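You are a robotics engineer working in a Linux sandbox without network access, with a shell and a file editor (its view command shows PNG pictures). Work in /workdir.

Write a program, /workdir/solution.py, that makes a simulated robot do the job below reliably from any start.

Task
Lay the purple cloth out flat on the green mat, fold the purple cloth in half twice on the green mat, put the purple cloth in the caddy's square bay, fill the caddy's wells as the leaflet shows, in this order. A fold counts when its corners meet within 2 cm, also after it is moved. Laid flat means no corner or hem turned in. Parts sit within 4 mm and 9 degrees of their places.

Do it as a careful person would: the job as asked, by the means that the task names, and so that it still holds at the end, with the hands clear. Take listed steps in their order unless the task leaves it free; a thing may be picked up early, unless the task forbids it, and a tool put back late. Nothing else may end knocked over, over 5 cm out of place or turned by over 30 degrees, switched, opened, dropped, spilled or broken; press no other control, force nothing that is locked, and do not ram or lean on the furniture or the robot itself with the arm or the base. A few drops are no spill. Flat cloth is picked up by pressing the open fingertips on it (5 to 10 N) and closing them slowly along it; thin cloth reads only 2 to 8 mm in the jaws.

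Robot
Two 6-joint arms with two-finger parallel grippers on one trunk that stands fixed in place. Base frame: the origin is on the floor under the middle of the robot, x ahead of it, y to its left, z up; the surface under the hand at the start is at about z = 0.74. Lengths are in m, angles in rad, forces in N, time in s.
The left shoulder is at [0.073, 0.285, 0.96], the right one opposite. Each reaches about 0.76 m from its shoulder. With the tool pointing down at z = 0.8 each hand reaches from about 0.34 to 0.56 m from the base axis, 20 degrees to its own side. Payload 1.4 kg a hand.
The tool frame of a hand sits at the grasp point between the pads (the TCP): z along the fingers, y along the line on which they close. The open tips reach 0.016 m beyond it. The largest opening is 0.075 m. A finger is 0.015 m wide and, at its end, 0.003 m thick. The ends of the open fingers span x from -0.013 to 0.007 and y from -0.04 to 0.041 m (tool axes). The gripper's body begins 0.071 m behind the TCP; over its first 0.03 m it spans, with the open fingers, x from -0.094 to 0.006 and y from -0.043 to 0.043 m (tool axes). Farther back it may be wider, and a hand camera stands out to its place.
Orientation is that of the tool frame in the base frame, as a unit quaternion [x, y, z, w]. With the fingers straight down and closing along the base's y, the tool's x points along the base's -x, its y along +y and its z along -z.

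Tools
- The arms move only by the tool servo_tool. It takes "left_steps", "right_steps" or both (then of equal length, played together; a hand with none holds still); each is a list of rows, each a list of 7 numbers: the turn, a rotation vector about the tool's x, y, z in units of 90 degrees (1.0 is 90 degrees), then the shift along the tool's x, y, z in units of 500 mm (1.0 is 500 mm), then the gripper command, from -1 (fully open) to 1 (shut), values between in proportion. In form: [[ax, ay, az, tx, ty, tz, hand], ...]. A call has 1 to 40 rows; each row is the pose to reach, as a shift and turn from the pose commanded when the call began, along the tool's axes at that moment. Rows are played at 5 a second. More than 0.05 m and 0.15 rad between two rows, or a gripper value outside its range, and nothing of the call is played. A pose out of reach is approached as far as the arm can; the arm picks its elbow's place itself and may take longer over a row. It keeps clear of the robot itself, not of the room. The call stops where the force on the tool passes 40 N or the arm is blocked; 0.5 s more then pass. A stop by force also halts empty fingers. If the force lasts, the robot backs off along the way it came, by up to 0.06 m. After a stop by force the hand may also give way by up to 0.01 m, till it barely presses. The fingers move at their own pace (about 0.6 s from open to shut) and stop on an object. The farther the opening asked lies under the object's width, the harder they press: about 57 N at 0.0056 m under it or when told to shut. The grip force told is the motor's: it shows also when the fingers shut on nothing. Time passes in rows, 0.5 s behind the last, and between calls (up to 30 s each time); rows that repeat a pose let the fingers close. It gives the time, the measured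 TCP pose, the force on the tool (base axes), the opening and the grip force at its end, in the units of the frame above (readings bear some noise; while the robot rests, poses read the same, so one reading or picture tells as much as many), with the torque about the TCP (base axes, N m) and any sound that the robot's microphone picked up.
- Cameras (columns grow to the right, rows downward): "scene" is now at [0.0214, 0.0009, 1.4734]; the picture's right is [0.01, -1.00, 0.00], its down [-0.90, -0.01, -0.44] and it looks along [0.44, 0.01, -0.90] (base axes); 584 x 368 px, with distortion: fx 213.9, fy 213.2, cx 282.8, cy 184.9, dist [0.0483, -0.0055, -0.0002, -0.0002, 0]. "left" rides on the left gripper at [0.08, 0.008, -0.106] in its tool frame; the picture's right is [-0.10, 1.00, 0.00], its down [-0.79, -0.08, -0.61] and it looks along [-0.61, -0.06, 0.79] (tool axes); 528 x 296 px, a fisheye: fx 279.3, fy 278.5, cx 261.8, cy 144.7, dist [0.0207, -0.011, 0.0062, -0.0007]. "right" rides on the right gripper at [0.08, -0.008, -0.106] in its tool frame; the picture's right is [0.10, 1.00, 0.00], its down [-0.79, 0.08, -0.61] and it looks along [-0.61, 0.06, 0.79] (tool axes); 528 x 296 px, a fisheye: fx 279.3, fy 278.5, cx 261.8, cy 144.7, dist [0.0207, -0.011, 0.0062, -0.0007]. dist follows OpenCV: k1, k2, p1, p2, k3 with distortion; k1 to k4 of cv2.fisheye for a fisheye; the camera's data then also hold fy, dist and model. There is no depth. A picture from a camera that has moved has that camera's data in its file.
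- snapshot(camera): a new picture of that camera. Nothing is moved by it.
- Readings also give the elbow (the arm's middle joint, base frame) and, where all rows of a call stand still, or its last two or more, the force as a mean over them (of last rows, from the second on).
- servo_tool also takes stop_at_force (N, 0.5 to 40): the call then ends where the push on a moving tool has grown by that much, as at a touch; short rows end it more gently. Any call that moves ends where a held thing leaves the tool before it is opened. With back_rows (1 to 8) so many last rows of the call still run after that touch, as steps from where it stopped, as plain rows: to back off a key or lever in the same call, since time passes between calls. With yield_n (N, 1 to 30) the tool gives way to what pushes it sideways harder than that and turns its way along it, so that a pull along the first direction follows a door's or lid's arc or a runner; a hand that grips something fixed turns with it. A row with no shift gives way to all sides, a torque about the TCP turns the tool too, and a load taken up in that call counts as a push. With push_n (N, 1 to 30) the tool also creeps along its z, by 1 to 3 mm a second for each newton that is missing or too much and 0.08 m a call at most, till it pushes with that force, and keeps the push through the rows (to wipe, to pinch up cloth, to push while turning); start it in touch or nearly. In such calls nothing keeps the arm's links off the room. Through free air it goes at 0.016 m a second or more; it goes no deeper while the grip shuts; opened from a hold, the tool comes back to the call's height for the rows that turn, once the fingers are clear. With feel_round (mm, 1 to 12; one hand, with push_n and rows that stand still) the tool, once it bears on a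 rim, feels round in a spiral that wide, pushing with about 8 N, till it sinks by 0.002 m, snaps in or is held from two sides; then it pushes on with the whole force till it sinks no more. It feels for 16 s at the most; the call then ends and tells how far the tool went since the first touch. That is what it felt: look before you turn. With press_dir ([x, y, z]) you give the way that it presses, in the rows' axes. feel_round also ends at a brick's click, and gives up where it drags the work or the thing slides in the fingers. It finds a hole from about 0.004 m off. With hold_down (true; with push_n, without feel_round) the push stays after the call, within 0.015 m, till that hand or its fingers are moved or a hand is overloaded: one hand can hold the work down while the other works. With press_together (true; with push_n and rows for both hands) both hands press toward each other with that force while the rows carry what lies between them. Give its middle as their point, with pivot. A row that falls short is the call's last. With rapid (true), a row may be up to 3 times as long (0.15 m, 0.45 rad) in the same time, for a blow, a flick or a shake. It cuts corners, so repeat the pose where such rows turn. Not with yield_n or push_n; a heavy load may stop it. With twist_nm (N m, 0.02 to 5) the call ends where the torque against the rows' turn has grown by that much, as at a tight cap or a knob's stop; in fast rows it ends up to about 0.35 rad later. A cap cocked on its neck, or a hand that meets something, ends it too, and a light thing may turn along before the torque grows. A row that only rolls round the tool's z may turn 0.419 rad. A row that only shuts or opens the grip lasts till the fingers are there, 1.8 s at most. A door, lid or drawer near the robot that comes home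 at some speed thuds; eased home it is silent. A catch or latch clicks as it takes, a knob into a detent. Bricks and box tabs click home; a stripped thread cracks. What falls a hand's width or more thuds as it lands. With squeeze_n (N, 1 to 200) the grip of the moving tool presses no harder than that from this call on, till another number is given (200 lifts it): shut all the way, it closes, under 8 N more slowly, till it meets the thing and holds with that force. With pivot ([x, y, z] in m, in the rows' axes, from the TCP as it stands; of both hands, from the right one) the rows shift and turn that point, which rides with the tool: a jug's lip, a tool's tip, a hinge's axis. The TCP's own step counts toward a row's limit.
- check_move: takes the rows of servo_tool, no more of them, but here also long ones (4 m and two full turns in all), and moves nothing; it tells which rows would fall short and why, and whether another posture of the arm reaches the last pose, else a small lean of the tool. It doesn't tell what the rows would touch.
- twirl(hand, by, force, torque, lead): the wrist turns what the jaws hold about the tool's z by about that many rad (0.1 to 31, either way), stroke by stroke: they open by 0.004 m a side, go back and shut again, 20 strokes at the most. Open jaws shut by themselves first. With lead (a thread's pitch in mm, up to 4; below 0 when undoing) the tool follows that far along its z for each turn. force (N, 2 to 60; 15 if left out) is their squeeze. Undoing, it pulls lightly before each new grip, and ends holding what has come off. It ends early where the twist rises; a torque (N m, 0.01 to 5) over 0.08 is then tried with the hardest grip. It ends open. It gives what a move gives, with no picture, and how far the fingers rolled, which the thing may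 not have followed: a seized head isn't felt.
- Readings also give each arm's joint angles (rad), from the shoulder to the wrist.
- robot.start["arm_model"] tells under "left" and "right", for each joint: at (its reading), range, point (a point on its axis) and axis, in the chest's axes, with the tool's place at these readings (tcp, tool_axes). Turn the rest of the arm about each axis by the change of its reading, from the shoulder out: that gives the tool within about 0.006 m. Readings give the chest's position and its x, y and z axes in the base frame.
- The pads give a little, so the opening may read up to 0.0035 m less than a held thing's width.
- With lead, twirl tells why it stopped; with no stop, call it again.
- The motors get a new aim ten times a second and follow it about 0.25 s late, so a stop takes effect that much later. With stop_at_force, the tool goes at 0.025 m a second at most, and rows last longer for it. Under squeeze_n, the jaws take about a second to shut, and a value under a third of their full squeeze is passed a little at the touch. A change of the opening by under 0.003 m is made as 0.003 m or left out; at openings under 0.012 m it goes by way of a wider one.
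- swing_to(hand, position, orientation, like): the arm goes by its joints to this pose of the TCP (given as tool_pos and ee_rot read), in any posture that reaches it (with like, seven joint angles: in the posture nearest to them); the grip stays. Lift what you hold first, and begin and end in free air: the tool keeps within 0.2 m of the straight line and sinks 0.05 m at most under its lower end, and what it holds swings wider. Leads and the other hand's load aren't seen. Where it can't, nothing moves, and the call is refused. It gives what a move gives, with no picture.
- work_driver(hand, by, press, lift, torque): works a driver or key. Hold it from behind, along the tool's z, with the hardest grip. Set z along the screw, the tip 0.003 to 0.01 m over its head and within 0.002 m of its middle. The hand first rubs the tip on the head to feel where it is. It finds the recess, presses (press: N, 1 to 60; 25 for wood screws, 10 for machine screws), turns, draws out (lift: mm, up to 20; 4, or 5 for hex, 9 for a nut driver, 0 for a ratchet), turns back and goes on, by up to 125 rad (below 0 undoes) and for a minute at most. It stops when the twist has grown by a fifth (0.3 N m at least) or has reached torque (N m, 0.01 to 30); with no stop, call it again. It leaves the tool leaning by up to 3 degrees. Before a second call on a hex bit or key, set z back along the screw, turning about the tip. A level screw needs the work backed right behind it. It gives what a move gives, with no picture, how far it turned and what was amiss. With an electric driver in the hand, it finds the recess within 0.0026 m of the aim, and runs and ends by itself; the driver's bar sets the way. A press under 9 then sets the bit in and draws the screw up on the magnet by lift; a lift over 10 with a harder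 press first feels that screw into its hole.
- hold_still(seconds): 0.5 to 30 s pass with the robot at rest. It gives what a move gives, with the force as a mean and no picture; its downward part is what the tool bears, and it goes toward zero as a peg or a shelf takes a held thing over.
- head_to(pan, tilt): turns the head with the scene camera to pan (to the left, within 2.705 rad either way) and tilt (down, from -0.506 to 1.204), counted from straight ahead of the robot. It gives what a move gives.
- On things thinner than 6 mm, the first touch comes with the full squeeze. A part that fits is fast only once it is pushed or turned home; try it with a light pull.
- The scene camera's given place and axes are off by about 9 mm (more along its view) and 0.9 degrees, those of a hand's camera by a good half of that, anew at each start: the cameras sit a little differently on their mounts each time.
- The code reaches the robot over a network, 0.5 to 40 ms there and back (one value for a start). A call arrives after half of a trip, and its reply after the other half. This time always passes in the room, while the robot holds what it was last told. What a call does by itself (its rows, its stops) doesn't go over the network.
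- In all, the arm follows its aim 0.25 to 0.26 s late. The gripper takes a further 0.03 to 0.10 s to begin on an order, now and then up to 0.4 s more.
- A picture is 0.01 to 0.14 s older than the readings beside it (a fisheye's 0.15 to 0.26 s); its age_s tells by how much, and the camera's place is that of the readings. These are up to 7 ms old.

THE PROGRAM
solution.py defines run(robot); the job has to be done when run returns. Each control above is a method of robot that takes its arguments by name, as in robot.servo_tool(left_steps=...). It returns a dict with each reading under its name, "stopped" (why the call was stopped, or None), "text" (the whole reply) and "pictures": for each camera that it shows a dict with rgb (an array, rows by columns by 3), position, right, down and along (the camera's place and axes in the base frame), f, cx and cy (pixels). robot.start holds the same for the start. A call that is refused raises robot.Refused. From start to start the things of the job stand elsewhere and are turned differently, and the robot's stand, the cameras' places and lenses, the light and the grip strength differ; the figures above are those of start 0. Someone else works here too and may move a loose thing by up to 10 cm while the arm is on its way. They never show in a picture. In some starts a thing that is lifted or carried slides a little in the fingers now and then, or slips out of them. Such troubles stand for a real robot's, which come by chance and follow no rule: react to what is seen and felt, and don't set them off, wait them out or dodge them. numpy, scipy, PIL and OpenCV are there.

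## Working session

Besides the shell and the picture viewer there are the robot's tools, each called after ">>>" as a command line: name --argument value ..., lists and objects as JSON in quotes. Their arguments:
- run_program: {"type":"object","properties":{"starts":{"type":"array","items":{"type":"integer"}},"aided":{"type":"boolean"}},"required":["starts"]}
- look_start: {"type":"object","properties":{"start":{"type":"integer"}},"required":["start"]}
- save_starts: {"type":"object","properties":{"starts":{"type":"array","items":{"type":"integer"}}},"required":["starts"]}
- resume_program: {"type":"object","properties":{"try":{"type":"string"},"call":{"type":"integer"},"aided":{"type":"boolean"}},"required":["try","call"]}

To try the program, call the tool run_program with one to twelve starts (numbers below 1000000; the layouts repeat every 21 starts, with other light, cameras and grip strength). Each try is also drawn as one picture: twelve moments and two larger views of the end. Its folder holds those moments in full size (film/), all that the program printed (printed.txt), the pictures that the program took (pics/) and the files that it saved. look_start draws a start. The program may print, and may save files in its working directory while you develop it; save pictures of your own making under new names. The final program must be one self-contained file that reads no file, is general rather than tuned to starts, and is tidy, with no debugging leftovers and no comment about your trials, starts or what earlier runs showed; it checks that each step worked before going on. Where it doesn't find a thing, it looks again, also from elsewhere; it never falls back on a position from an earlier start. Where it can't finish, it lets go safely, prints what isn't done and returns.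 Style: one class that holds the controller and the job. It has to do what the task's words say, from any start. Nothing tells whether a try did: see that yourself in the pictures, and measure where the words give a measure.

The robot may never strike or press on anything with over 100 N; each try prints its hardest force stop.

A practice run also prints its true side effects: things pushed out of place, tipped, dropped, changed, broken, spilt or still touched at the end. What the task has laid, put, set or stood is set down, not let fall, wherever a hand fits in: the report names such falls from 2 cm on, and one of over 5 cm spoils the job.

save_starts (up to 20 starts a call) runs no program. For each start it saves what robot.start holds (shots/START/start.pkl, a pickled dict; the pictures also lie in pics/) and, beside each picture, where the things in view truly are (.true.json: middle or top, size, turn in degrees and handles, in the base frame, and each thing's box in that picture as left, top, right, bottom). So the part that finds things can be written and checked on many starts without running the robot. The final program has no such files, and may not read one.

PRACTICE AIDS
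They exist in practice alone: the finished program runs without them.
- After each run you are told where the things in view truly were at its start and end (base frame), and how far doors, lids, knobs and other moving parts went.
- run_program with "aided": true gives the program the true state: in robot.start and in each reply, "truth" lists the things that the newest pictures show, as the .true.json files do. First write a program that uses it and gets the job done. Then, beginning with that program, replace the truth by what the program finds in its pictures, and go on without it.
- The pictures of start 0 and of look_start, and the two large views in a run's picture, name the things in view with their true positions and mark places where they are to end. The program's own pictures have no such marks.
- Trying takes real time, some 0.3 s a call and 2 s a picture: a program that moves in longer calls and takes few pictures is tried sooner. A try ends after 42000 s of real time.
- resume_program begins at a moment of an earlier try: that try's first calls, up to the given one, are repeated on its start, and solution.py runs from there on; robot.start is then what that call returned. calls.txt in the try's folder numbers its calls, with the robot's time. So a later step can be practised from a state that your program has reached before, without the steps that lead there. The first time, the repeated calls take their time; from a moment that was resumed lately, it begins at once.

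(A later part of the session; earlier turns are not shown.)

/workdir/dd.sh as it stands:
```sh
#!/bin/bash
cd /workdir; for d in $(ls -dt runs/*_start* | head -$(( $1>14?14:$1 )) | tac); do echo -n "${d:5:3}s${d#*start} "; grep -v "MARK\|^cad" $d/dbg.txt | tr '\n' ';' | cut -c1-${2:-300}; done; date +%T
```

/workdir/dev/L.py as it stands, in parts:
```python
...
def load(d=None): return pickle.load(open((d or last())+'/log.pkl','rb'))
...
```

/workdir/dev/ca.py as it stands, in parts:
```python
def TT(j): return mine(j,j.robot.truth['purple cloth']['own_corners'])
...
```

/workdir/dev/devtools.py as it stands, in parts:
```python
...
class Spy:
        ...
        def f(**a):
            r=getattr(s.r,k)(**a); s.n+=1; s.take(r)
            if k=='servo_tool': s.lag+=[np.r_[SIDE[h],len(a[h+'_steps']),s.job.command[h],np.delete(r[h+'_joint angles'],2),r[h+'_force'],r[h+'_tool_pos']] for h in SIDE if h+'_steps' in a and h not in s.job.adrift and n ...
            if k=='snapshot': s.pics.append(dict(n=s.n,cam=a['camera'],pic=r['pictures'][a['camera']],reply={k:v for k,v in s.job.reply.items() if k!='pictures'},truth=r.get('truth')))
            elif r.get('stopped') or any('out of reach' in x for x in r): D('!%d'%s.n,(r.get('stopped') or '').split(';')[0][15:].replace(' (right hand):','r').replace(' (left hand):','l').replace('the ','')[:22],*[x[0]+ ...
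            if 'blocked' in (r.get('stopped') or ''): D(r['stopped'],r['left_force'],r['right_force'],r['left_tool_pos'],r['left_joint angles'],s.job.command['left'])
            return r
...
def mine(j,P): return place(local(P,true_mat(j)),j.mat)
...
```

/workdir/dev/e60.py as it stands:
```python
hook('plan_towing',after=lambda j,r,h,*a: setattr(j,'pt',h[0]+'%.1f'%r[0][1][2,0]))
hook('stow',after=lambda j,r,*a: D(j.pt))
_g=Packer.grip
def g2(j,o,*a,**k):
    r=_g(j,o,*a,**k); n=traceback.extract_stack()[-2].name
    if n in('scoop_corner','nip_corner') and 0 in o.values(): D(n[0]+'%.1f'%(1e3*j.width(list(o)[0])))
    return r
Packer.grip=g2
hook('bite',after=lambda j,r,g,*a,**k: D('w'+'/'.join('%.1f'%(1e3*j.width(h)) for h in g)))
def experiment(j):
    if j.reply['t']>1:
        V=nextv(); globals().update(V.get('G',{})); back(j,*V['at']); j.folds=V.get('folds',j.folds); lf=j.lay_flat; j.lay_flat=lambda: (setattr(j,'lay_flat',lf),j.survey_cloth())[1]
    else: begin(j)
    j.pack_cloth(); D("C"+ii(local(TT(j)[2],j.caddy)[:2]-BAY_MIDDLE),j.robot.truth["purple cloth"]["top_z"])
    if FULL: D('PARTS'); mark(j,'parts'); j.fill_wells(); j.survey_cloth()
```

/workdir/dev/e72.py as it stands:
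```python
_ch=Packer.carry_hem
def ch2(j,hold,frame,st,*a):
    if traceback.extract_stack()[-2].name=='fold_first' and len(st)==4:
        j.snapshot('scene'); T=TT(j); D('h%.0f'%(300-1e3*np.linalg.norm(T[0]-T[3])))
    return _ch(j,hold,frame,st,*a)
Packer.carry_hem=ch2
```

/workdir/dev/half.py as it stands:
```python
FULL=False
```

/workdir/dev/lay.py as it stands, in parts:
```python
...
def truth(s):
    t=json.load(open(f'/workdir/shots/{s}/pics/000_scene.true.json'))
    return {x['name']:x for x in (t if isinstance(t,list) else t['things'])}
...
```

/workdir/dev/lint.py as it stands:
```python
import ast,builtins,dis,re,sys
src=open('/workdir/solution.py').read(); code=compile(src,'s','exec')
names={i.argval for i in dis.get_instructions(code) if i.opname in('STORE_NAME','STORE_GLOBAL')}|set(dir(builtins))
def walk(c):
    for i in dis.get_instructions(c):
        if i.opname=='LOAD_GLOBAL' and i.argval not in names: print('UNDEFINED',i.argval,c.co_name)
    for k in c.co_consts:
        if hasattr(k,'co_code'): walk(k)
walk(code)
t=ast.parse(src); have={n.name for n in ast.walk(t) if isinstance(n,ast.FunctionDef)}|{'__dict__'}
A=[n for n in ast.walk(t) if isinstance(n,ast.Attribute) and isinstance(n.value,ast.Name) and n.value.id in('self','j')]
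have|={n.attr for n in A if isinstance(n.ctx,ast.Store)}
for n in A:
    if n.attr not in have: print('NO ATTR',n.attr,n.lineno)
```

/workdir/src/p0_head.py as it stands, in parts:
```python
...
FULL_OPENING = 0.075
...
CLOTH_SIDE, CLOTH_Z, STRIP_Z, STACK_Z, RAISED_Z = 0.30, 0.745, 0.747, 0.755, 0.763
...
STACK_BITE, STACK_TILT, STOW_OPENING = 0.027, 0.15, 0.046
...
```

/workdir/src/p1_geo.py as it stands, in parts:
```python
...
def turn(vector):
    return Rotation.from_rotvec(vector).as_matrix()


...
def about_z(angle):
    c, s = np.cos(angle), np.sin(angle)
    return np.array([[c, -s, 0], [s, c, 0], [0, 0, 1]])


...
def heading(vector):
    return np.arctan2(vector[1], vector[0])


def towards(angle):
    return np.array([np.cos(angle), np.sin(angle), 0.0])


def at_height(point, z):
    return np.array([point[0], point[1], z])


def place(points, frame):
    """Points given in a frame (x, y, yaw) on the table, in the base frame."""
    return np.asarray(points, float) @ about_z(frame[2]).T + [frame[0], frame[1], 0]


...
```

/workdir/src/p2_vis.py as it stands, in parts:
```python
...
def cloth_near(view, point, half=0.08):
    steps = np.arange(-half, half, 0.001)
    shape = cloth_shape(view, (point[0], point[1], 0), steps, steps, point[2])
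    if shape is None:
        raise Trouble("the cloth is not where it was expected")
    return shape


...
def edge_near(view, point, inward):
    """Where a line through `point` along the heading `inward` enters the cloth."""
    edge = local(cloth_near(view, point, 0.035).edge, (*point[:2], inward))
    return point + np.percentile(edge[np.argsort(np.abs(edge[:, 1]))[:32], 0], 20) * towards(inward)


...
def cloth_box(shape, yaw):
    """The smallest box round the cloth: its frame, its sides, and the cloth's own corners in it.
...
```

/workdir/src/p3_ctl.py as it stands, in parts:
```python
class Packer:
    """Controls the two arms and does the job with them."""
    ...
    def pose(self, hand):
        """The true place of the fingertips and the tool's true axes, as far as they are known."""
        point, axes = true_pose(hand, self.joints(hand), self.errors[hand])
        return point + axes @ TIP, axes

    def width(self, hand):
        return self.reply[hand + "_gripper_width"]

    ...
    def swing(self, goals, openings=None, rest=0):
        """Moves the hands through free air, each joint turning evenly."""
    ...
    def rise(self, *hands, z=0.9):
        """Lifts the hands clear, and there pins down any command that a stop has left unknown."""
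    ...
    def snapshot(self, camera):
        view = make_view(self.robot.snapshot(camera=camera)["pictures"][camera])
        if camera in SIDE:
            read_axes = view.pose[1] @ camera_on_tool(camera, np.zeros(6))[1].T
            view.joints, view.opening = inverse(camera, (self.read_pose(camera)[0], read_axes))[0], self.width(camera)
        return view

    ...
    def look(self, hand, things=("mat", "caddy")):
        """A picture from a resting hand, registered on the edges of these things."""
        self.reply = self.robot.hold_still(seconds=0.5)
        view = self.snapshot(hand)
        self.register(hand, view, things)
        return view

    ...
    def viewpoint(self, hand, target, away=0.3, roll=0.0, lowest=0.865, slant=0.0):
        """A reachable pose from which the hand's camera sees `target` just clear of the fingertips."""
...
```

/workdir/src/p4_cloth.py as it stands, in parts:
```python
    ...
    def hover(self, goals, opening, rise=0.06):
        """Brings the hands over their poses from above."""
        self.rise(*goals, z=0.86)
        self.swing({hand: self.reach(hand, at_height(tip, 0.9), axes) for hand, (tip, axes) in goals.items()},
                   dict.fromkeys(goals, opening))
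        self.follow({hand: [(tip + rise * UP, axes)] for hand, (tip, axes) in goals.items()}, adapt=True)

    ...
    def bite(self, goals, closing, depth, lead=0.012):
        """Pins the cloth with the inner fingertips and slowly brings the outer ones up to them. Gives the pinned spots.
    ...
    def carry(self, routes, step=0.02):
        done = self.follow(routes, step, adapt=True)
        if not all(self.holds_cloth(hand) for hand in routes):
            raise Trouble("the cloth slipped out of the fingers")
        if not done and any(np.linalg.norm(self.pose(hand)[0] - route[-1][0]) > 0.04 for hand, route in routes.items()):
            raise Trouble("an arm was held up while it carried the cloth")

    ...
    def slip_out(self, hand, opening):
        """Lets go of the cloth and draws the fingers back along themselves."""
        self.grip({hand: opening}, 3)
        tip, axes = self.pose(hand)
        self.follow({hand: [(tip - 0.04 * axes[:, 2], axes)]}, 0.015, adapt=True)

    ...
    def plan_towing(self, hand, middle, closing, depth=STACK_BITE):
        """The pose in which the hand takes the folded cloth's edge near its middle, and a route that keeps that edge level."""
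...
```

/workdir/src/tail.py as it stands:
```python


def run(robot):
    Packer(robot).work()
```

View /workdir/view/a.png

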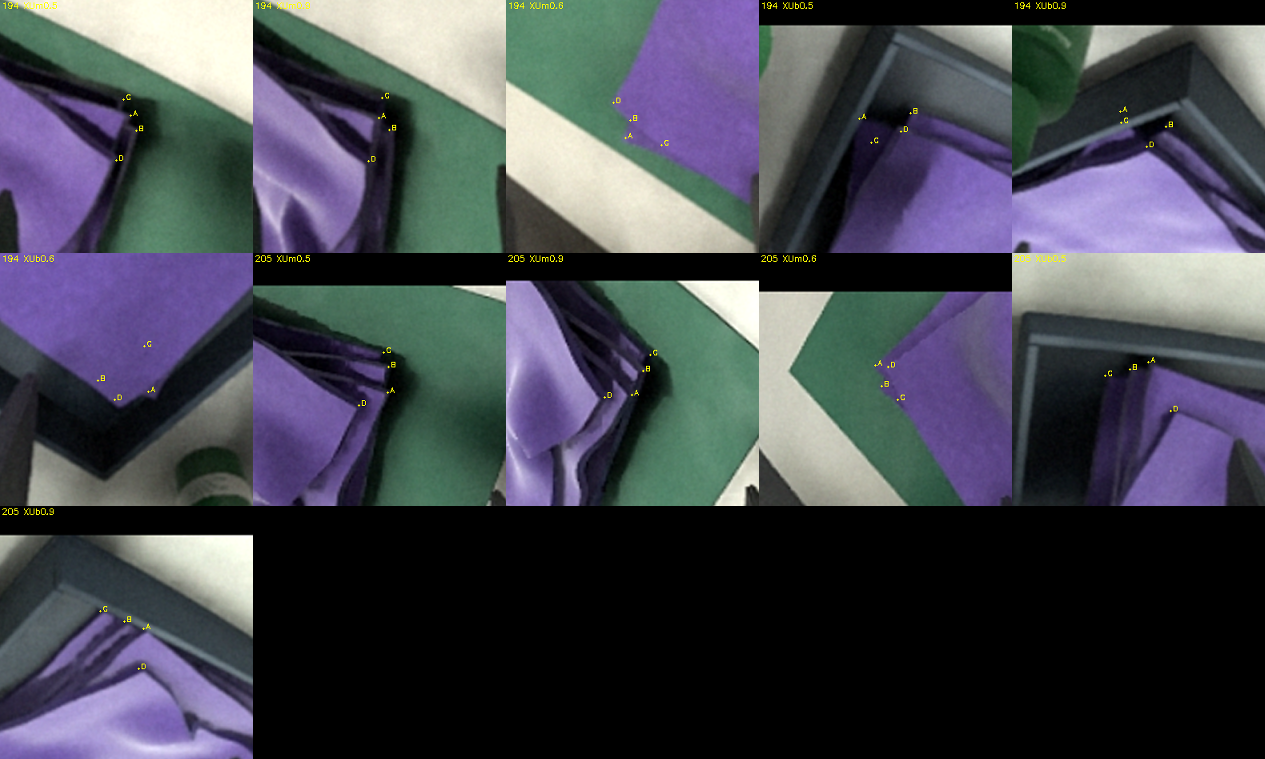

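```bash
cd /workdir && cat > dev/e76.py <<'E'
BASE=((.15,.90),(.115,.86),(.06,.825),(.02,.79),(0,.768)); DRAG=((.19,.90),(.14,.86),(.075,.825),(.03,.79),(0,.768))
VAR=[dict(n='basic',p=BASE,t=(0,0,0,0,0)),dict(n='tilt',p=BASE,t=(.3,.4,.5,.6,.6)),dict(n='drag',p=DRAG,t=(0,0,0,0,0)),dict(n='deep',p=BASE,t=(.2,.3,.3,.3,.3),d=.04)]
R=[]
def TS(j): j.snapshot('scene'); j.robot.pics.pop(); return TT(j)
def hang(j,V,stack):
    h='right'; edge=place([0,-.078,STACK_Z],stack); j.rise(h); j.swing({h:j.viewpoint(h,edge,.28)},{h:FULL_OPENING})
    stack,_,seen=cloth_box(cloth_near(j.look(h),at_height(stack,STACK_Z),.15),stack[2]); edge,cl=(seen[0]+seen[3])/2,heading(seen[3]-seen[0])+np.pi/2; d=V.get('d',STACK_BITE)
    j.hover({h:j.plan_towing(h,edge,cl,d)[0]},FULL_OPENING); pose,_=j.plan_towing(h,edge_near(j.look(h),edge,cl),cl,d); T=[TS(j)]
    pin=j.bite({h:pose},cl,d,.018)[h]; T.append(TS(j)); w=j.width(h)
    if not hasattr(j,'p0'): j.p0=pin
    P=lambda o,y,z,t=0,c=cl:(at_height(o+y*towards(c),z-(d-STACK_BITE)*(z>.8)),about_z(c-cl)@turn(t*towards(cl-np.pi/2))@pose[1]); c0=j.mat[2]+np.pi/2
    j.carry({h:[P(pin,*s) for s in((0,.765),(.03,.82),(.08,.87))]+[P(j.p0,V['p'][0][0],.93,0,c0)]},.015); j.reply=j.robot.hold_still(seconds=.5); v=j.snapshot('scene'); T.append(TT(j)); q=j.pose(h); im=j.snapshot(h).rgb
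    j.carry({h:[P(j.p0,*s,t,c0) for s,t in zip(V['p'],V['t'])]},.012); T.append(TS(j)); j.slip_out(h,STOW_OPENING); T.append(TS(j))
    R.append(dict(V=V,T=T,f=[cl-np.pi/2]*2+[j.mat[2]]*3,w=w,q=q,im=im,top=j.robot.truth['purple cloth']['top_z'],box=mine(j,j.robot.truth['purple cloth']['corners']))); pickle.dump(R,open('hang.pkl','wb'))
    return np.r_[(j.p0+.055*towards(c0))[:2],j.mat[2]]
def stow(j,shape):
    stack=cloth_box(shape,j.mat[2])[0]; k=int(j.mat[0]*1e4)
    for n in range(NT): stack=hang(j,VAR[(k+n)%len(VAR)],stack)
    raise KeyError('done')
Packer.stow=stow; NT=8
E
cat > dev/t100.py <<'E'
from lay import *
import sys,collections
S=collections.defaultdict(list)
for d in sum([sorted(glob.glob('/workdir/runs/'+p)) for p in sys.argv[1].split(',')],[]):
    try: R=pickle.load(open(d+'/hang.pkl','rb'))
    except Exception: continue
    o=[]
    for r in R:
        X=[(1e3*(t-t[2])@about_z(f))[[0,1,3]] for t,f in zip(r['T'],r['f'])]; f=lambda x:','.join('%d/%d'%tuple(p) for p in x[[0,2]])
        if not o: o.append(f(X[0][:,:2]))
        o.append(r['V']['n'][:2]+'['+f(X[2][:,[0,2]]*[1,-1])+']'+f(X[4][:,:2]))
        if np.abs(X[0][:,:2]).max()<30: S[r['V']['n']].append((X[4]-X[0])[:,:2].ravel())
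    print(d[-3:],*o[:int(sys.argv[2])])
for k,v in S.items(): v=np.array(v); print(k,len(v),*['%d±%d'%(a,b) for a,b in zip(v.mean(0).round(),v.std(0).round())])
E
./mk.sh dev/cl.py dev/pa.py dev/ca.py dev/half.py dev/e60.py dev/e72.py dev/e76.py
```

```text
NO ATTR pt 2188
```

>>> run_program --starts '[273,274,279,285,286,291,289,281]' --aided true

```text
start 273: the program ran to its end; ended at 526 s after 372 calls; force stops 0; side effects: none; picture: runs/205_start273/film.png
truly, at the start (base frame, m): purple cloth middle [0.394, -0.103, 0.749], its own corners [[0.497, -0.137, 0.762], [0.211, -0.103, 0.766], [0.267, -0.099, 0.748], [0.549, -0.03, 0.743]], 43% lying open; green mat top [0.376, 0.191, 0.741], turned -77.0 degrees; caddy's square bay top [0.517, -0.268, 0.745], turned -77.0 degrees; wax tin middle [0.316, -0.39, 0.76], turned 96.0 degrees; chrome paste tin middle [0.383, -0.455, 0.76], turned -109.0 degrees; alloy polish bottle middle [0.378, -0.337, 0.782], turned -143.0 degrees; touch-up paint bottle middle [0.245, -0.412, 0.77], turned -130.0 degrees; visor spray bottle middle [0.303, -0.475, 0.785], turned 6.0 degrees; saddle soap bottle middle [0.279, -0.329, 0.78], turned 141.0 degrees; spoke brush middle [0.241, -0.201, 0.777], turned -31.0 degrees
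truly, at the end (base frame, m):

start 274: the program ran to its end; ended at 512 s after 356 calls; force stops 0; side effects: none; picture: runs/205_start274/film.png
truly, at the start (base frame, m): purple cloth middle [0.424, -0.208, 0.749], its own corners [[0.522, -0.254, 0.762], [0.242, -0.185, 0.766], [0.299, -0.187, 0.748], [0.587, -0.154, 0.743]], 43% lying open; green mat top [0.443, 0.086, 0.741], turned -84.0 degrees; caddy's square bay top [0.526, -0.386, 0.745], turned -84.0 degrees; wax tin middle [0.265, -0.42, 0.76], turned 27.0 degrees; chrome paste tin middle [0.364, -0.424, 0.76], turned 151.0 degrees; alloy polish bottle middle [0.278, -0.541, 0.782], turned 158.0 degrees; touch-up paint bottle middle [0.348, -0.5, 0.77], turned -160.0 degrees; visor spray bottle middle [0.312, -0.651, 0.785], turned 32.0 degrees; saddle soap bottle middle [0.374, -0.335, 0.78], turned 28.0 degrees; spoke brush middle [0.405, -0.608, 0.777], turned 71.0 degrees; caddy middle [0.532, -0.446, 0.755], turned -84.0 degrees
truly, at the end (base frame, m):

start 279: the program ran to its end; ended at 538 s after 378 calls; force stops 1, the hardest at 40 N; side effects: none; picture: runs/205_start279/film.png
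truly, at the start (base frame, m): purple cloth middle [0.402, -0.211, 0.749], its own corners [[0.491, -0.272, 0.762], [0.225, -0.161, 0.766], [0.281, -0.172, 0.748], [0.571, -0.183, 0.743]], 43% lying open; green mat top [0.465, 0.076, 0.741], turned -92.0 degrees; caddy's square bay top [0.475, -0.403, 0.745], turned -92.0 degrees; wax tin middle [0.285, -0.437, 0.76], turned 117.0 degrees; chrome paste tin middle [0.298, -0.593, 0.76], turned 167.0 degrees; alloy polish bottle middle [0.216, -0.639, 0.782], turned -40.0 degrees; touch-up paint bottle middle [0.237, -0.309, 0.77], turned 69.0 degrees; visor spray bottle middle [0.25, -0.529, 0.785], turned 114.0 degrees; saddle soap bottle middle [0.312, -0.524, 0.78], turned -96.0 degrees; spoke brush middle [0.217, -0.38, 0.777], turned -76.0 degrees; caddy middle [0.473, -0.464, 0.755], turned -92.0 degrees; polishing kit leaflet middle [0.704, -0.385, 0.873], turned -90.0 degrees
truly, at the end (base frame, m):

start 285: the program ran to its end; ended at 550 s after 370 calls; force stops 0; side effects: none; picture: runs/205_start285/film.png
truly, at the start (base frame, m): purple cloth middle [0.425, -0.22, 0.749], its own corners [[0.515, -0.279, 0.762], [0.247, -0.174, 0.766], [0.303, -0.184, 0.748], [0.593, -0.188, 0.743]], 43% lying open; green mat top [0.481, 0.069, 0.741], turned -91.0 degrees; caddy's square bay top [0.502, -0.41, 0.745], turned -91.0 degrees; wax tin middle [0.354, -0.432, 0.76], turned -89.0 degrees; chrome paste tin middle [0.328, -0.62, 0.76], turned 100.0 degrees; alloy polish bottle middle [0.352, -0.337, 0.782], turned -26.0 degrees; touch-up paint bottle middle [0.353, -0.501, 0.77], turned -58.0 degrees; visor spray bottle middle [0.258, -0.597, 0.785], turned 107.0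 degrees; saddle soap bottle middle [0.259, -0.447, 0.78], turned 88.0 degrees; spoke brush middle [0.245, -0.385, 0.777], turned -16.0 degrees; caddy middle [0.501, -0.471, 0.755], turned -91.0 degrees; polishing kit leaflet middle [0.757, -0.408, 0.873], turned -95.0 degrees
truly, at the end (base frame, m):

start 286: the program ran to its end; ended at 518 s after 379 calls; force stops 0; side effects: none; picture: runs/205_start286/film.png
truly, at the start (base frame, m): purple cloth middle [0.466, -0.227, 0.749], its own corners [[0.565, -0.271, 0.762], [0.284, -0.21, 0.766], [0.341, -0.21, 0.748], [0.628, -0.17, 0.744]], 42% lying open; green mat top [0.499, 0.062, 0.741], turned -82.0 degrees; caddy's square bay top [0.593, -0.408, 0.745], turned -82.0 degrees; wax tin middle [0.367, -0.499, 0.76], turned 136.0 degrees; chrome paste tin middle [0.439, -0.627, 0.76], turned 69.0 degrees; alloy polish bottle middle [0.345, -0.366, 0.782], turned -81.0 degrees; touch-up paint bottle middle [0.451, -0.516, 0.77], turned -21.0 degrees; visor spray bottle middle [0.41, -0.563, 0.785], turned -87.0 degrees; saddle soap bottle middle [0.43, -0.404, 0.78], turned 171.0 degrees; spoke brush middle [0.334, -0.569, 0.777], turned 102.0 degrees
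truly, at the end (base frame, m):

start 291: the program ran to its end; ended at 533 s after 374 calls; force stops 0; side effects: none; picture: runs/205_start291/film.png
truly, at the start (base frame, m): purple cloth middle [0.41, -0.176, 0.749], its own corners [[0.506, -0.225, 0.762], [0.229, -0.147, 0.766], [0.286, -0.151, 0.748], [0.575, -0.128, 0.743]], 43% lying open; green mat top [0.439, 0.117, 0.741], turned -85.0 degrees; caddy's square bay top [0.506, -0.357, 0.745], turned -85.0 degrees; wax tin middle [0.338, -0.324, 0.76], turned -78.0 degrees; chrome paste tin middle [0.366, -0.425, 0.76], turned -81.0 degrees; alloy polish bottle middle [0.303, -0.437, 0.782], turned -162.0 degrees; touch-up paint bottle middle [0.307, -0.499, 0.77], turned 20.0 degrees; visor spray bottle middle [0.368, -0.494, 0.785], turned -38.0 degrees; saddle soap bottle middle [0.232, -0.352, 0.78], turned 24.0 degrees; spoke brush middle [0.323, -0.565, 0.777], turned 166.0 degrees; caddy middle [0.511, -0.418, 0.755], turned -85.0 degrees
truly, at the end (base frame, m):

start 289: the program ran to its end; ended at 535 s after 378 calls; force stops 0; side effects: none; picture: runs/205_start289/film.png
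truly, at the start (base frame, m): purple cloth middle [0.491, -0.181, 0.749], its own corners [[0.589, -0.226, 0.762], [0.309, -0.16, 0.766], [0.366, -0.162, 0.748], [0.654, -0.126, 0.743]], 43% lying open; green mat top [0.507, 0.113, 0.741], turned -83.0 degrees; caddy's square bay top [0.595, -0.359, 0.745], turned -83.0 degrees; wax tin middle [0.443, -0.525, 0.76], turned 32.0 degrees; chrome paste tin middle [0.366, -0.461, 0.76], turned -83.0 degrees; alloy polish bottle middle [0.317, -0.226, 0.782], turned -176.0 degrees; touch-up paint bottle middle [0.447, -0.423, 0.77], turned -144.0 degrees; visor spray bottle middle [0.449, -0.604, 0.785], turned -143.0 degrees; saddle soap bottle middle [0.365, -0.397, 0.78], turned 143.0 degrees; spoke brush middle [0.441, -0.335, 0.777], turned 30.0 degrees
truly, at the end (base frame, m):

start 281: the program ran to its end; ended at 514 s after 300 calls; force stops 0; side effects: none; picture: runs/205_start281/film.png
truly, at the start (base frame, m): purple cloth middle [0.429, 0.107, 0.749], its own corners [[0.517, 0.046, 0.762], [0.253, 0.159, 0.766], [0.308, 0.148, 0.748], [0.598, 0.133, 0.743]], 43% lying open; green mat top [0.495, 0.394, 0.741], turned -93.0 degrees; caddy's square bay top [0.5, -0.085, 0.745], turned -93.0 degrees; wax tin middle [0.306, -0.125, 0.76], turned 164.0 degrees; chrome paste tin middle [0.352, -0.001, 0.76], turned 111.0 degrees; alloy polish bottle middle [0.244, -0.031, 0.782], turned 36.0 degrees; touch-up paint bottle middle [0.243, -0.194, 0.77], turned -21.0 degrees; visor spray bottle middle [0.348, -0.193, 0.785], turned 21.0 degrees; saddle soap bottle middle [0.261, -0.256, 0.78], turned -136.0 degrees; spoke brush middle [0.338, -0.313, 0.777], turned -81.0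 degrees; caddy middle [0.496, -0.146, 0.755], turned -93.0 degrees
truly, at the end (base frame, m):
```

```bash
cd /workdir; ./dd.sh 8 130; cd dev; python3 t100.py '205_*' 6
```

```text
205s281 WRONG alloy (-25 7) U;n3.1;s2.7;@79 open 1.0 s285;w2.3/2.7;h21;@112 A3/20 B4/14;w8.2;tow151(-15 -149)1deg;@148 A1/14 B5/14 D3/18 M
205s289 n3.2;s2.7;@79 open 1.0 s297;w8.6/3.6;h11;@109 A-2/11 B6/9;w4.2;tow40(-3 -30)2deg;@149 A0/11 B12/8 D0/2 M14;w8.2;w8.8;w8.0;w8.8;w8.
205s274 n2.9;s2.7;@75 open 0.98 s282;w8.4/2.5;h8;@104 A-1/15 B2/9;w4.4;@133 A1/8 B3/1 D3/-2 M10;w8.8;w8.8;w9.7;w9.0;w8.2;w7.3;w8.2;w8.2;EX
205s286 n3.1;s2.7;@76 open 1.0 s294;w2.7/2.4;h9;@107 A0/13 B1/7;w7.5;@142 A0/6 B2/3 D4/-5 M12;w8.8;w8.8;w8.5;w8.8;w7.1;w8.5;w8.2;w7.8;EXC 
205s273 n3.6;s2.7;@74 open 1.0 s287;w2.3/2.1;h8;@104 A-1/14 B3/8;w7.1;tow61(1 -58)-3deg;@142 A0/5 B5/6 D4/4 M8;w8.2;w7.6;w9.2;w9.0;w8.0;w9
205s291 n4.2;s2.6;@75 open 1.0 s287;w2.6/2.6;h10;@105 A1/16 B0/11;w7.8;@135 A5/16 B0/10 D7/12 M17;w7.8;w7.3;w7.5;w8.6;w8.6;w8.6;w7.0;w8.3;
205s279 n3.3;s4.2;s2.9;@82 open 1.0 s285;!94 2r force on tool passe;w2.6/2.9;h8;@117 A0/15 B-3/11;w7.7;@147 A-1/9 B-3/9 D1/4 M9;w7.7;w9.0;
205s285 n4.0;s4.3;s2.5;@82 open 0.99 s280;w2.9/4.0;h4;@114 A-4/11 B2/6;w9.7;@145 A1/16 B2/6 D-2/5 M16;w7.9;w7.9;w9.0;w9.0;w8.3;w7.2;w7.9;w
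07:38:08
273 0/5,4/3 ti[7/0,6/-19]2/34,-7/15 dr[6/-12,17/-38]-3/16,2/5 de[-7/-10,14/-41]-5/11,8/1 ba[-8/-13,11/-39]-6/18,4/5 ti[3/-9,26/-39]7/9,20/-1
274 1/7,2/-1 ti[7/-8,21/-33]15/13,18/-2 dr[12/-19,41/-60]16/12,32/-2 de[15/-19,49/-64]14/8,31/-9 ba[11/-13,45/-61]9/5,9/-15 ti[8/-14,24/-55]8/4,11/-25
279 0/8,1/3 dr[4/-6,17/-29]2/21,8/9 de[14/-1,25/-25]-2/13,10/0 ba[13/-8,39/-38]7/13,29/0 ti[13/-10,34/-42]3/9,21/-11 dr[0/-24,33/-60]7/11,27/-9
281 2/13,5/17 de[-13/-10,-11/-20]-31/4,-37/2 ba[-15/-9,-17/-26]14/8,-5/5 ti[9/-32,19/-50]-23/18,-14/18
285 2/15,-1/5 ti[22/8,20/-14]17/55,10/41 dr[11/11,23/-16]-24/33,-21/25 de[-1/-1,17/-22]-31/27,-14/26 ba[21/1,43/-30]-9/25,5/15 ti[-19/-5,10/-27]-29/29,-4/19
286 1/5,3/-5 dr[2/-8,18/-38]-8/8,4/-5 de[-8/-7,7/-37]-4/5,16/-10 ba[7/-12,36/-51]-17/13,20/-4 ti[37/-6,59/-47]31/34,61/1 dr[45/-10,61/-62]35/23,72/-8
289 1/11,0/2 ba[23/6,24/-14]17/25,18/15 ti[17/1,29/-24]-8/26,3/15 dr[6/-6,28/-40]13/12,24/2 de[4/-9,27/-48]15/14,39/1 ba[7/-19,30/-58]4/5,30/-9
291 6/15,7/11 ba[16/1,24/-18]5/29,7/21 ti[11/-4,15/-27]13/20,12/5 dr[15/-4,13/-33]3/19,-3/3 de[8/-7,18/-36]8/19,9/1 ba[-1/-19,23/-47]-2/9,0/-2
tilt 11 7±16 6±16 5±8 6±13 6±15 0±14
deep 11 -5±13 -5±4 -2±10 -4±4 -5±17 -6±4
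basic 9 0±9 5±8 -1±11 5±9 -2±13 5±5
drag 10 2±8 3±7 1±9 0±6 1±12 -2±5
```

```bash
cd /workdir && ls && wc -l src/*.py && cat mk.sh && cat src/p0_head.py
```

```text
__pycache__
d2.sh
d3.sh
dbg.sh
dd.sh
dev
mk.sh
pics
runs
safe_169.py
shots
solution.py
src
start0
view
   102 src/p0_head.py
   257 src/p1_geo.py
   415 src/p2_vis.py
   350 src/p3_ctl.py
   102 src/p3z_world.py
   494 src/p4_cloth.py
   303 src/p5_parts.py
    32 src/p6_job.py
     4 src/tail.py
  2059 total
#!/bin/bash
# usage: mk.sh [experiment file]
cd /workdir
if [ -n "$1" ]; then cat src/p*.py dev/devtools.py "$@" > solution.py; else cat src/p*.py src/tail.py > solution.py; fi
python3 -m py_compile solution.py
python3 dev/lint.py
"""Lay the purple cloth flat, fold it twice, stow it in the caddy and fill the caddy's wells.

The green mat anchors the frame in which everything is measured. Each hand picture is
registered on the edges of the mat and the caddy, and these registrations keep a model of
each arm's errors up to date, so that all goals can be given as true poses.
"""
from collections import namedtuple
from contextlib import contextmanager, suppress
from functools import lru_cache
from itertools import combinations, product
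from types import SimpleNamespace

import cv2
import numpy as np
from scipy.optimize import least_squares
from scipy.spatial.distance import cdist
from scipy.spatial.transform import Rotation

# ---- The robot -------------------------------------------------------------------------
SIDE = {"left": 1, "right": -1}
JOINT_RANGE = np.array([[-2.583, 3.019], [-1.536, 2.059], [0.035, 3.054],
                        [-1.536, 1.536], [0.035, 3.107], [-2.059, 2.059]])
JOINT_LAG = np.array([0.005, 0.016, 0.012, 0.007, 0.007, 0.006])
MOST_ROLL = 1.92
UPPER_ARM, FOREARM, WRIST_DROP = 0.264, np.array([0.245, 0.0, 0.06]), 0.074
WRIST_TO_TCP = np.array([0.0439, 0.0, 0.1663])
DOWN = np.diag([-1.0, 1.0, -1.0])
UP = np.array([0.0, 0.0, 1.0])
FULL_OPENING = 0.075
TIP = np.array([0.0, 0.0, 0.016])
# Outline of the finger on the +y side as the hand camera sees it; y counts from its pad.
FINGER = np.array([[0.0082, 0.0221, -0.0532], [0.0072, 0.0071, -0.0141], [0.0054, 0.0033, 0.016],
                   [0.0046, 0.0007, 0.016], [-0.0052, 0.0006, 0.016], [-0.0166, 0.0003, 0.0004],
                   [-0.0393, 0.0008, -0.0276]])
# Balls round the wrist, the gripper, its camera and its fingers: place in the tool frame and radius.
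HAND_BALLS = np.array([[-0.045, 0, -0.167, 0.055], [-0.042, 0, -0.068, 0.08], [0.082, 0, -0.118, 0.04], [-0.017, 0, -0.003, 0.052]])
SHOULDER_PLATE = ([-1, -0.42, 0.8], [0.146, 0.42, 0.845])
# Spread of an arm's errors: joint zeros, sag of joints 2 to 5, base place and tilt, tool place and tilt.
ARM_SPREAD = np.array([0.02, 0.03, 0.03, 0.04, 0.04, 0.04, 0.003, 0.003, 0.015, 0.015,
                       0.02, 0.02, 0.01, 0.012, 0.015, 0.02, 0.002, 0.002, 0.003, 0.007, 0.007, 0.007])

# ---- The things of the job -------------------------------------------------------------
TABLE_Z, MAT_Z, MAT_HALF = 0.74, 0.741, 0.22
# The caddy's own frame: x away from the robot, y from the wells towards the square bay.
CADDY_HALF = np.array([0.0965, 0.1575])
BAY_MIDDLE, BAY_HALF, BAY_Z, WALL_Z = np.array([0.0, 0.061]), 0.0925, 0.745, 0.77
BLOCK_Z, WELL_Z = 0.766, 0.746
WELLS = np.array([[-0.060, -0.0665, 0.026], [0.002, -0.0665, 0.023], [0.060, -0.0665, 0.020],
                  [-0.068, -0.1265, 0.012], [-0.027, -0.1265, 0.014], [0.018, -0.1265, 0.016],
                  [0.066, -0.1265, 0.018]])
# The hands keep out of the room behind the caddy, where the leaflet leans.
LEAFLET_ROOM = ([0.135, -0.3, 0], [1, 0.3, 1.02])
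# The parts in the leaflet's order. For shares of the height, `profile` gives the share of the radius, `band` the
# edges of a label, and `looks` the logarithms of red and blue over green and the brightness beside the table's.
Part = namedtuple("Part", "name step well radius height profile band looks")
TIN = (0, 0.91), (0.04, 0.97), (0.72, 0.97), (0.74, 1), (0.96, 1), (1, 0.94)
BOTTLE = (0, 0.9), (0.02, 1), (0.72, 1), (0.82, 0.58), (0.98, 0.58), (1, 0.52)
BRUSH = (0, 0.88), (0.02, 1), (0.6, 1), (0.62, 0.93), (0.74, 0.86), (0.98, 0.98), (1, 0.9)
PARTS = (
    Part("chrome paste tin", 1, 1, 0.022, 0.040, TIN, (), ((0.4, 0.7, 0, 0.22), (0.7, 0.8, 0, 0.22), (1, 0.75, 0.03, 0.5))),
    Part("wax tin", 1, 0, 0.025, 0.040, TIN, (), ((0.4, 0.17, -0.4, 0.28), (0.7, 0.17, -0.45, 0.28), (1, 0.17, -0.35, 0.62))),
    Part("alloy polish bottle", 2, 2, 0.019, 0.085, BOTTLE, (0.46, 0.6),
         ((0.12, 0, -0.02, 0.55), (0.36, 0, -0.02, 0.67), (0.53, 0, -0.02, 0.34), (0.68, 0, 0, 0.75), (0.9, 0, 0, 0.85), (1, 0, 0, 1.3))),
    Part("spoke brush", 3, 4, 0.013, 0.075, BRUSH, (0.61, 0.74),
         ((0.15, 0.22, -0.36, 0.33), (0.48, 0.22, -0.36, 0.36), (0.88, 0.04, -0.03, 0.2), (1, 0.06, -0.04, 0.34))),
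    Part("touch-up paint bottle", 3, 3, 0.011, 0.060, BOTTLE, (0.44, 0.7),
         ((0.15, 0, -0.03, 0.22), (0.56, 0, 0, 0.55), (0.85, 0, 0, 0.2), (1, 0, 0, 0.33))),
    Part("saddle soap bottle", 4, 6, 0.017, 0.080, BOTTLE, (0.24, 0.41),
         ((0.12, -0.3, -0.22, 0.27), (0.32, -0.05, -0.05, 0.5), (0.52, -0.4, -0.28, 0.3), (0.68, -0.4, -0.28, 0.32),
          (0.9, -0.48, -0.32, 0.3), (1, -0.4, -0.26, 0.52))),
    Part("visor spray bottle", 4, 5, 0.015, 0.090, BOTTLE, (0.24, 0.4),
         ((0.12, -0.22, 0.33, 0.3), (0.32, -0.03, 0.05, 0.55), (0.52, -0.28, 0.42, 0.36), (0.68, -0.3, 0.44, 0.37),
          (0.9, -0.4, 0.52, 0.33), (1, -0.3, 0.46, 0.54))))
CLOTH_SIDE, CLOTH_Z, STRIP_Z, STACK_Z, RAISED_Z = 0.30, 0.745, 0.747, 0.755, 0.763
# A part is tilted by this angle as it enters its well.
DIP = 0.13
# The least x at which an upright hand can pinch a hem beside the robot's shoulder plate.
NEAREST_CORNER = (0.28, 0.32, 0.39, 0.45), (0.22, 0.25, 0.25, 0.215)
# In a bite at the cloth's edge, the outer fingertip comes down this far beside it.
OUTSIDE = 0.011
CORNER_BITE, STRIP_BITE = 0.021, 0.029
# A bite at a corner takes up this much of the cloth's length.
PLEAT = {"left": 0.013, "right": 0.018}
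# A hand that leans outwards as it bites keeps the side hem taut once it has straightened up.
BITE_LEAN = {"left": 0.1, "right": -0.45}
SPLAY = 0.1
# In the second fold, the fingers take the end of the strip this far from its corners.
STRIP_GRIP = 0.062
STACK_BITE, STACK_TILT, STOW_OPENING = 0.027, 0.15, 0.046
# The folded cloth is drawn by a spot this far from the middle of its edge, away from the stiff closed corner.
STOW_ASIDE = -0.01
# It trails as if it ran on an axle this far behind the fingers.
TOWED_LENGTH = 0.1
# In the first fold, the hands start to lay the hanging cloth down this far before the middle of its place.
STRIP_START = 0.155
# A corner of the cloth's outline as seen from `eye`; `share` tells how much of a disc round it is cloth.
Corner = namedtuple("Corner", "point outward share eye")


class Trouble(Exception):
    """A step did not work out."""
```

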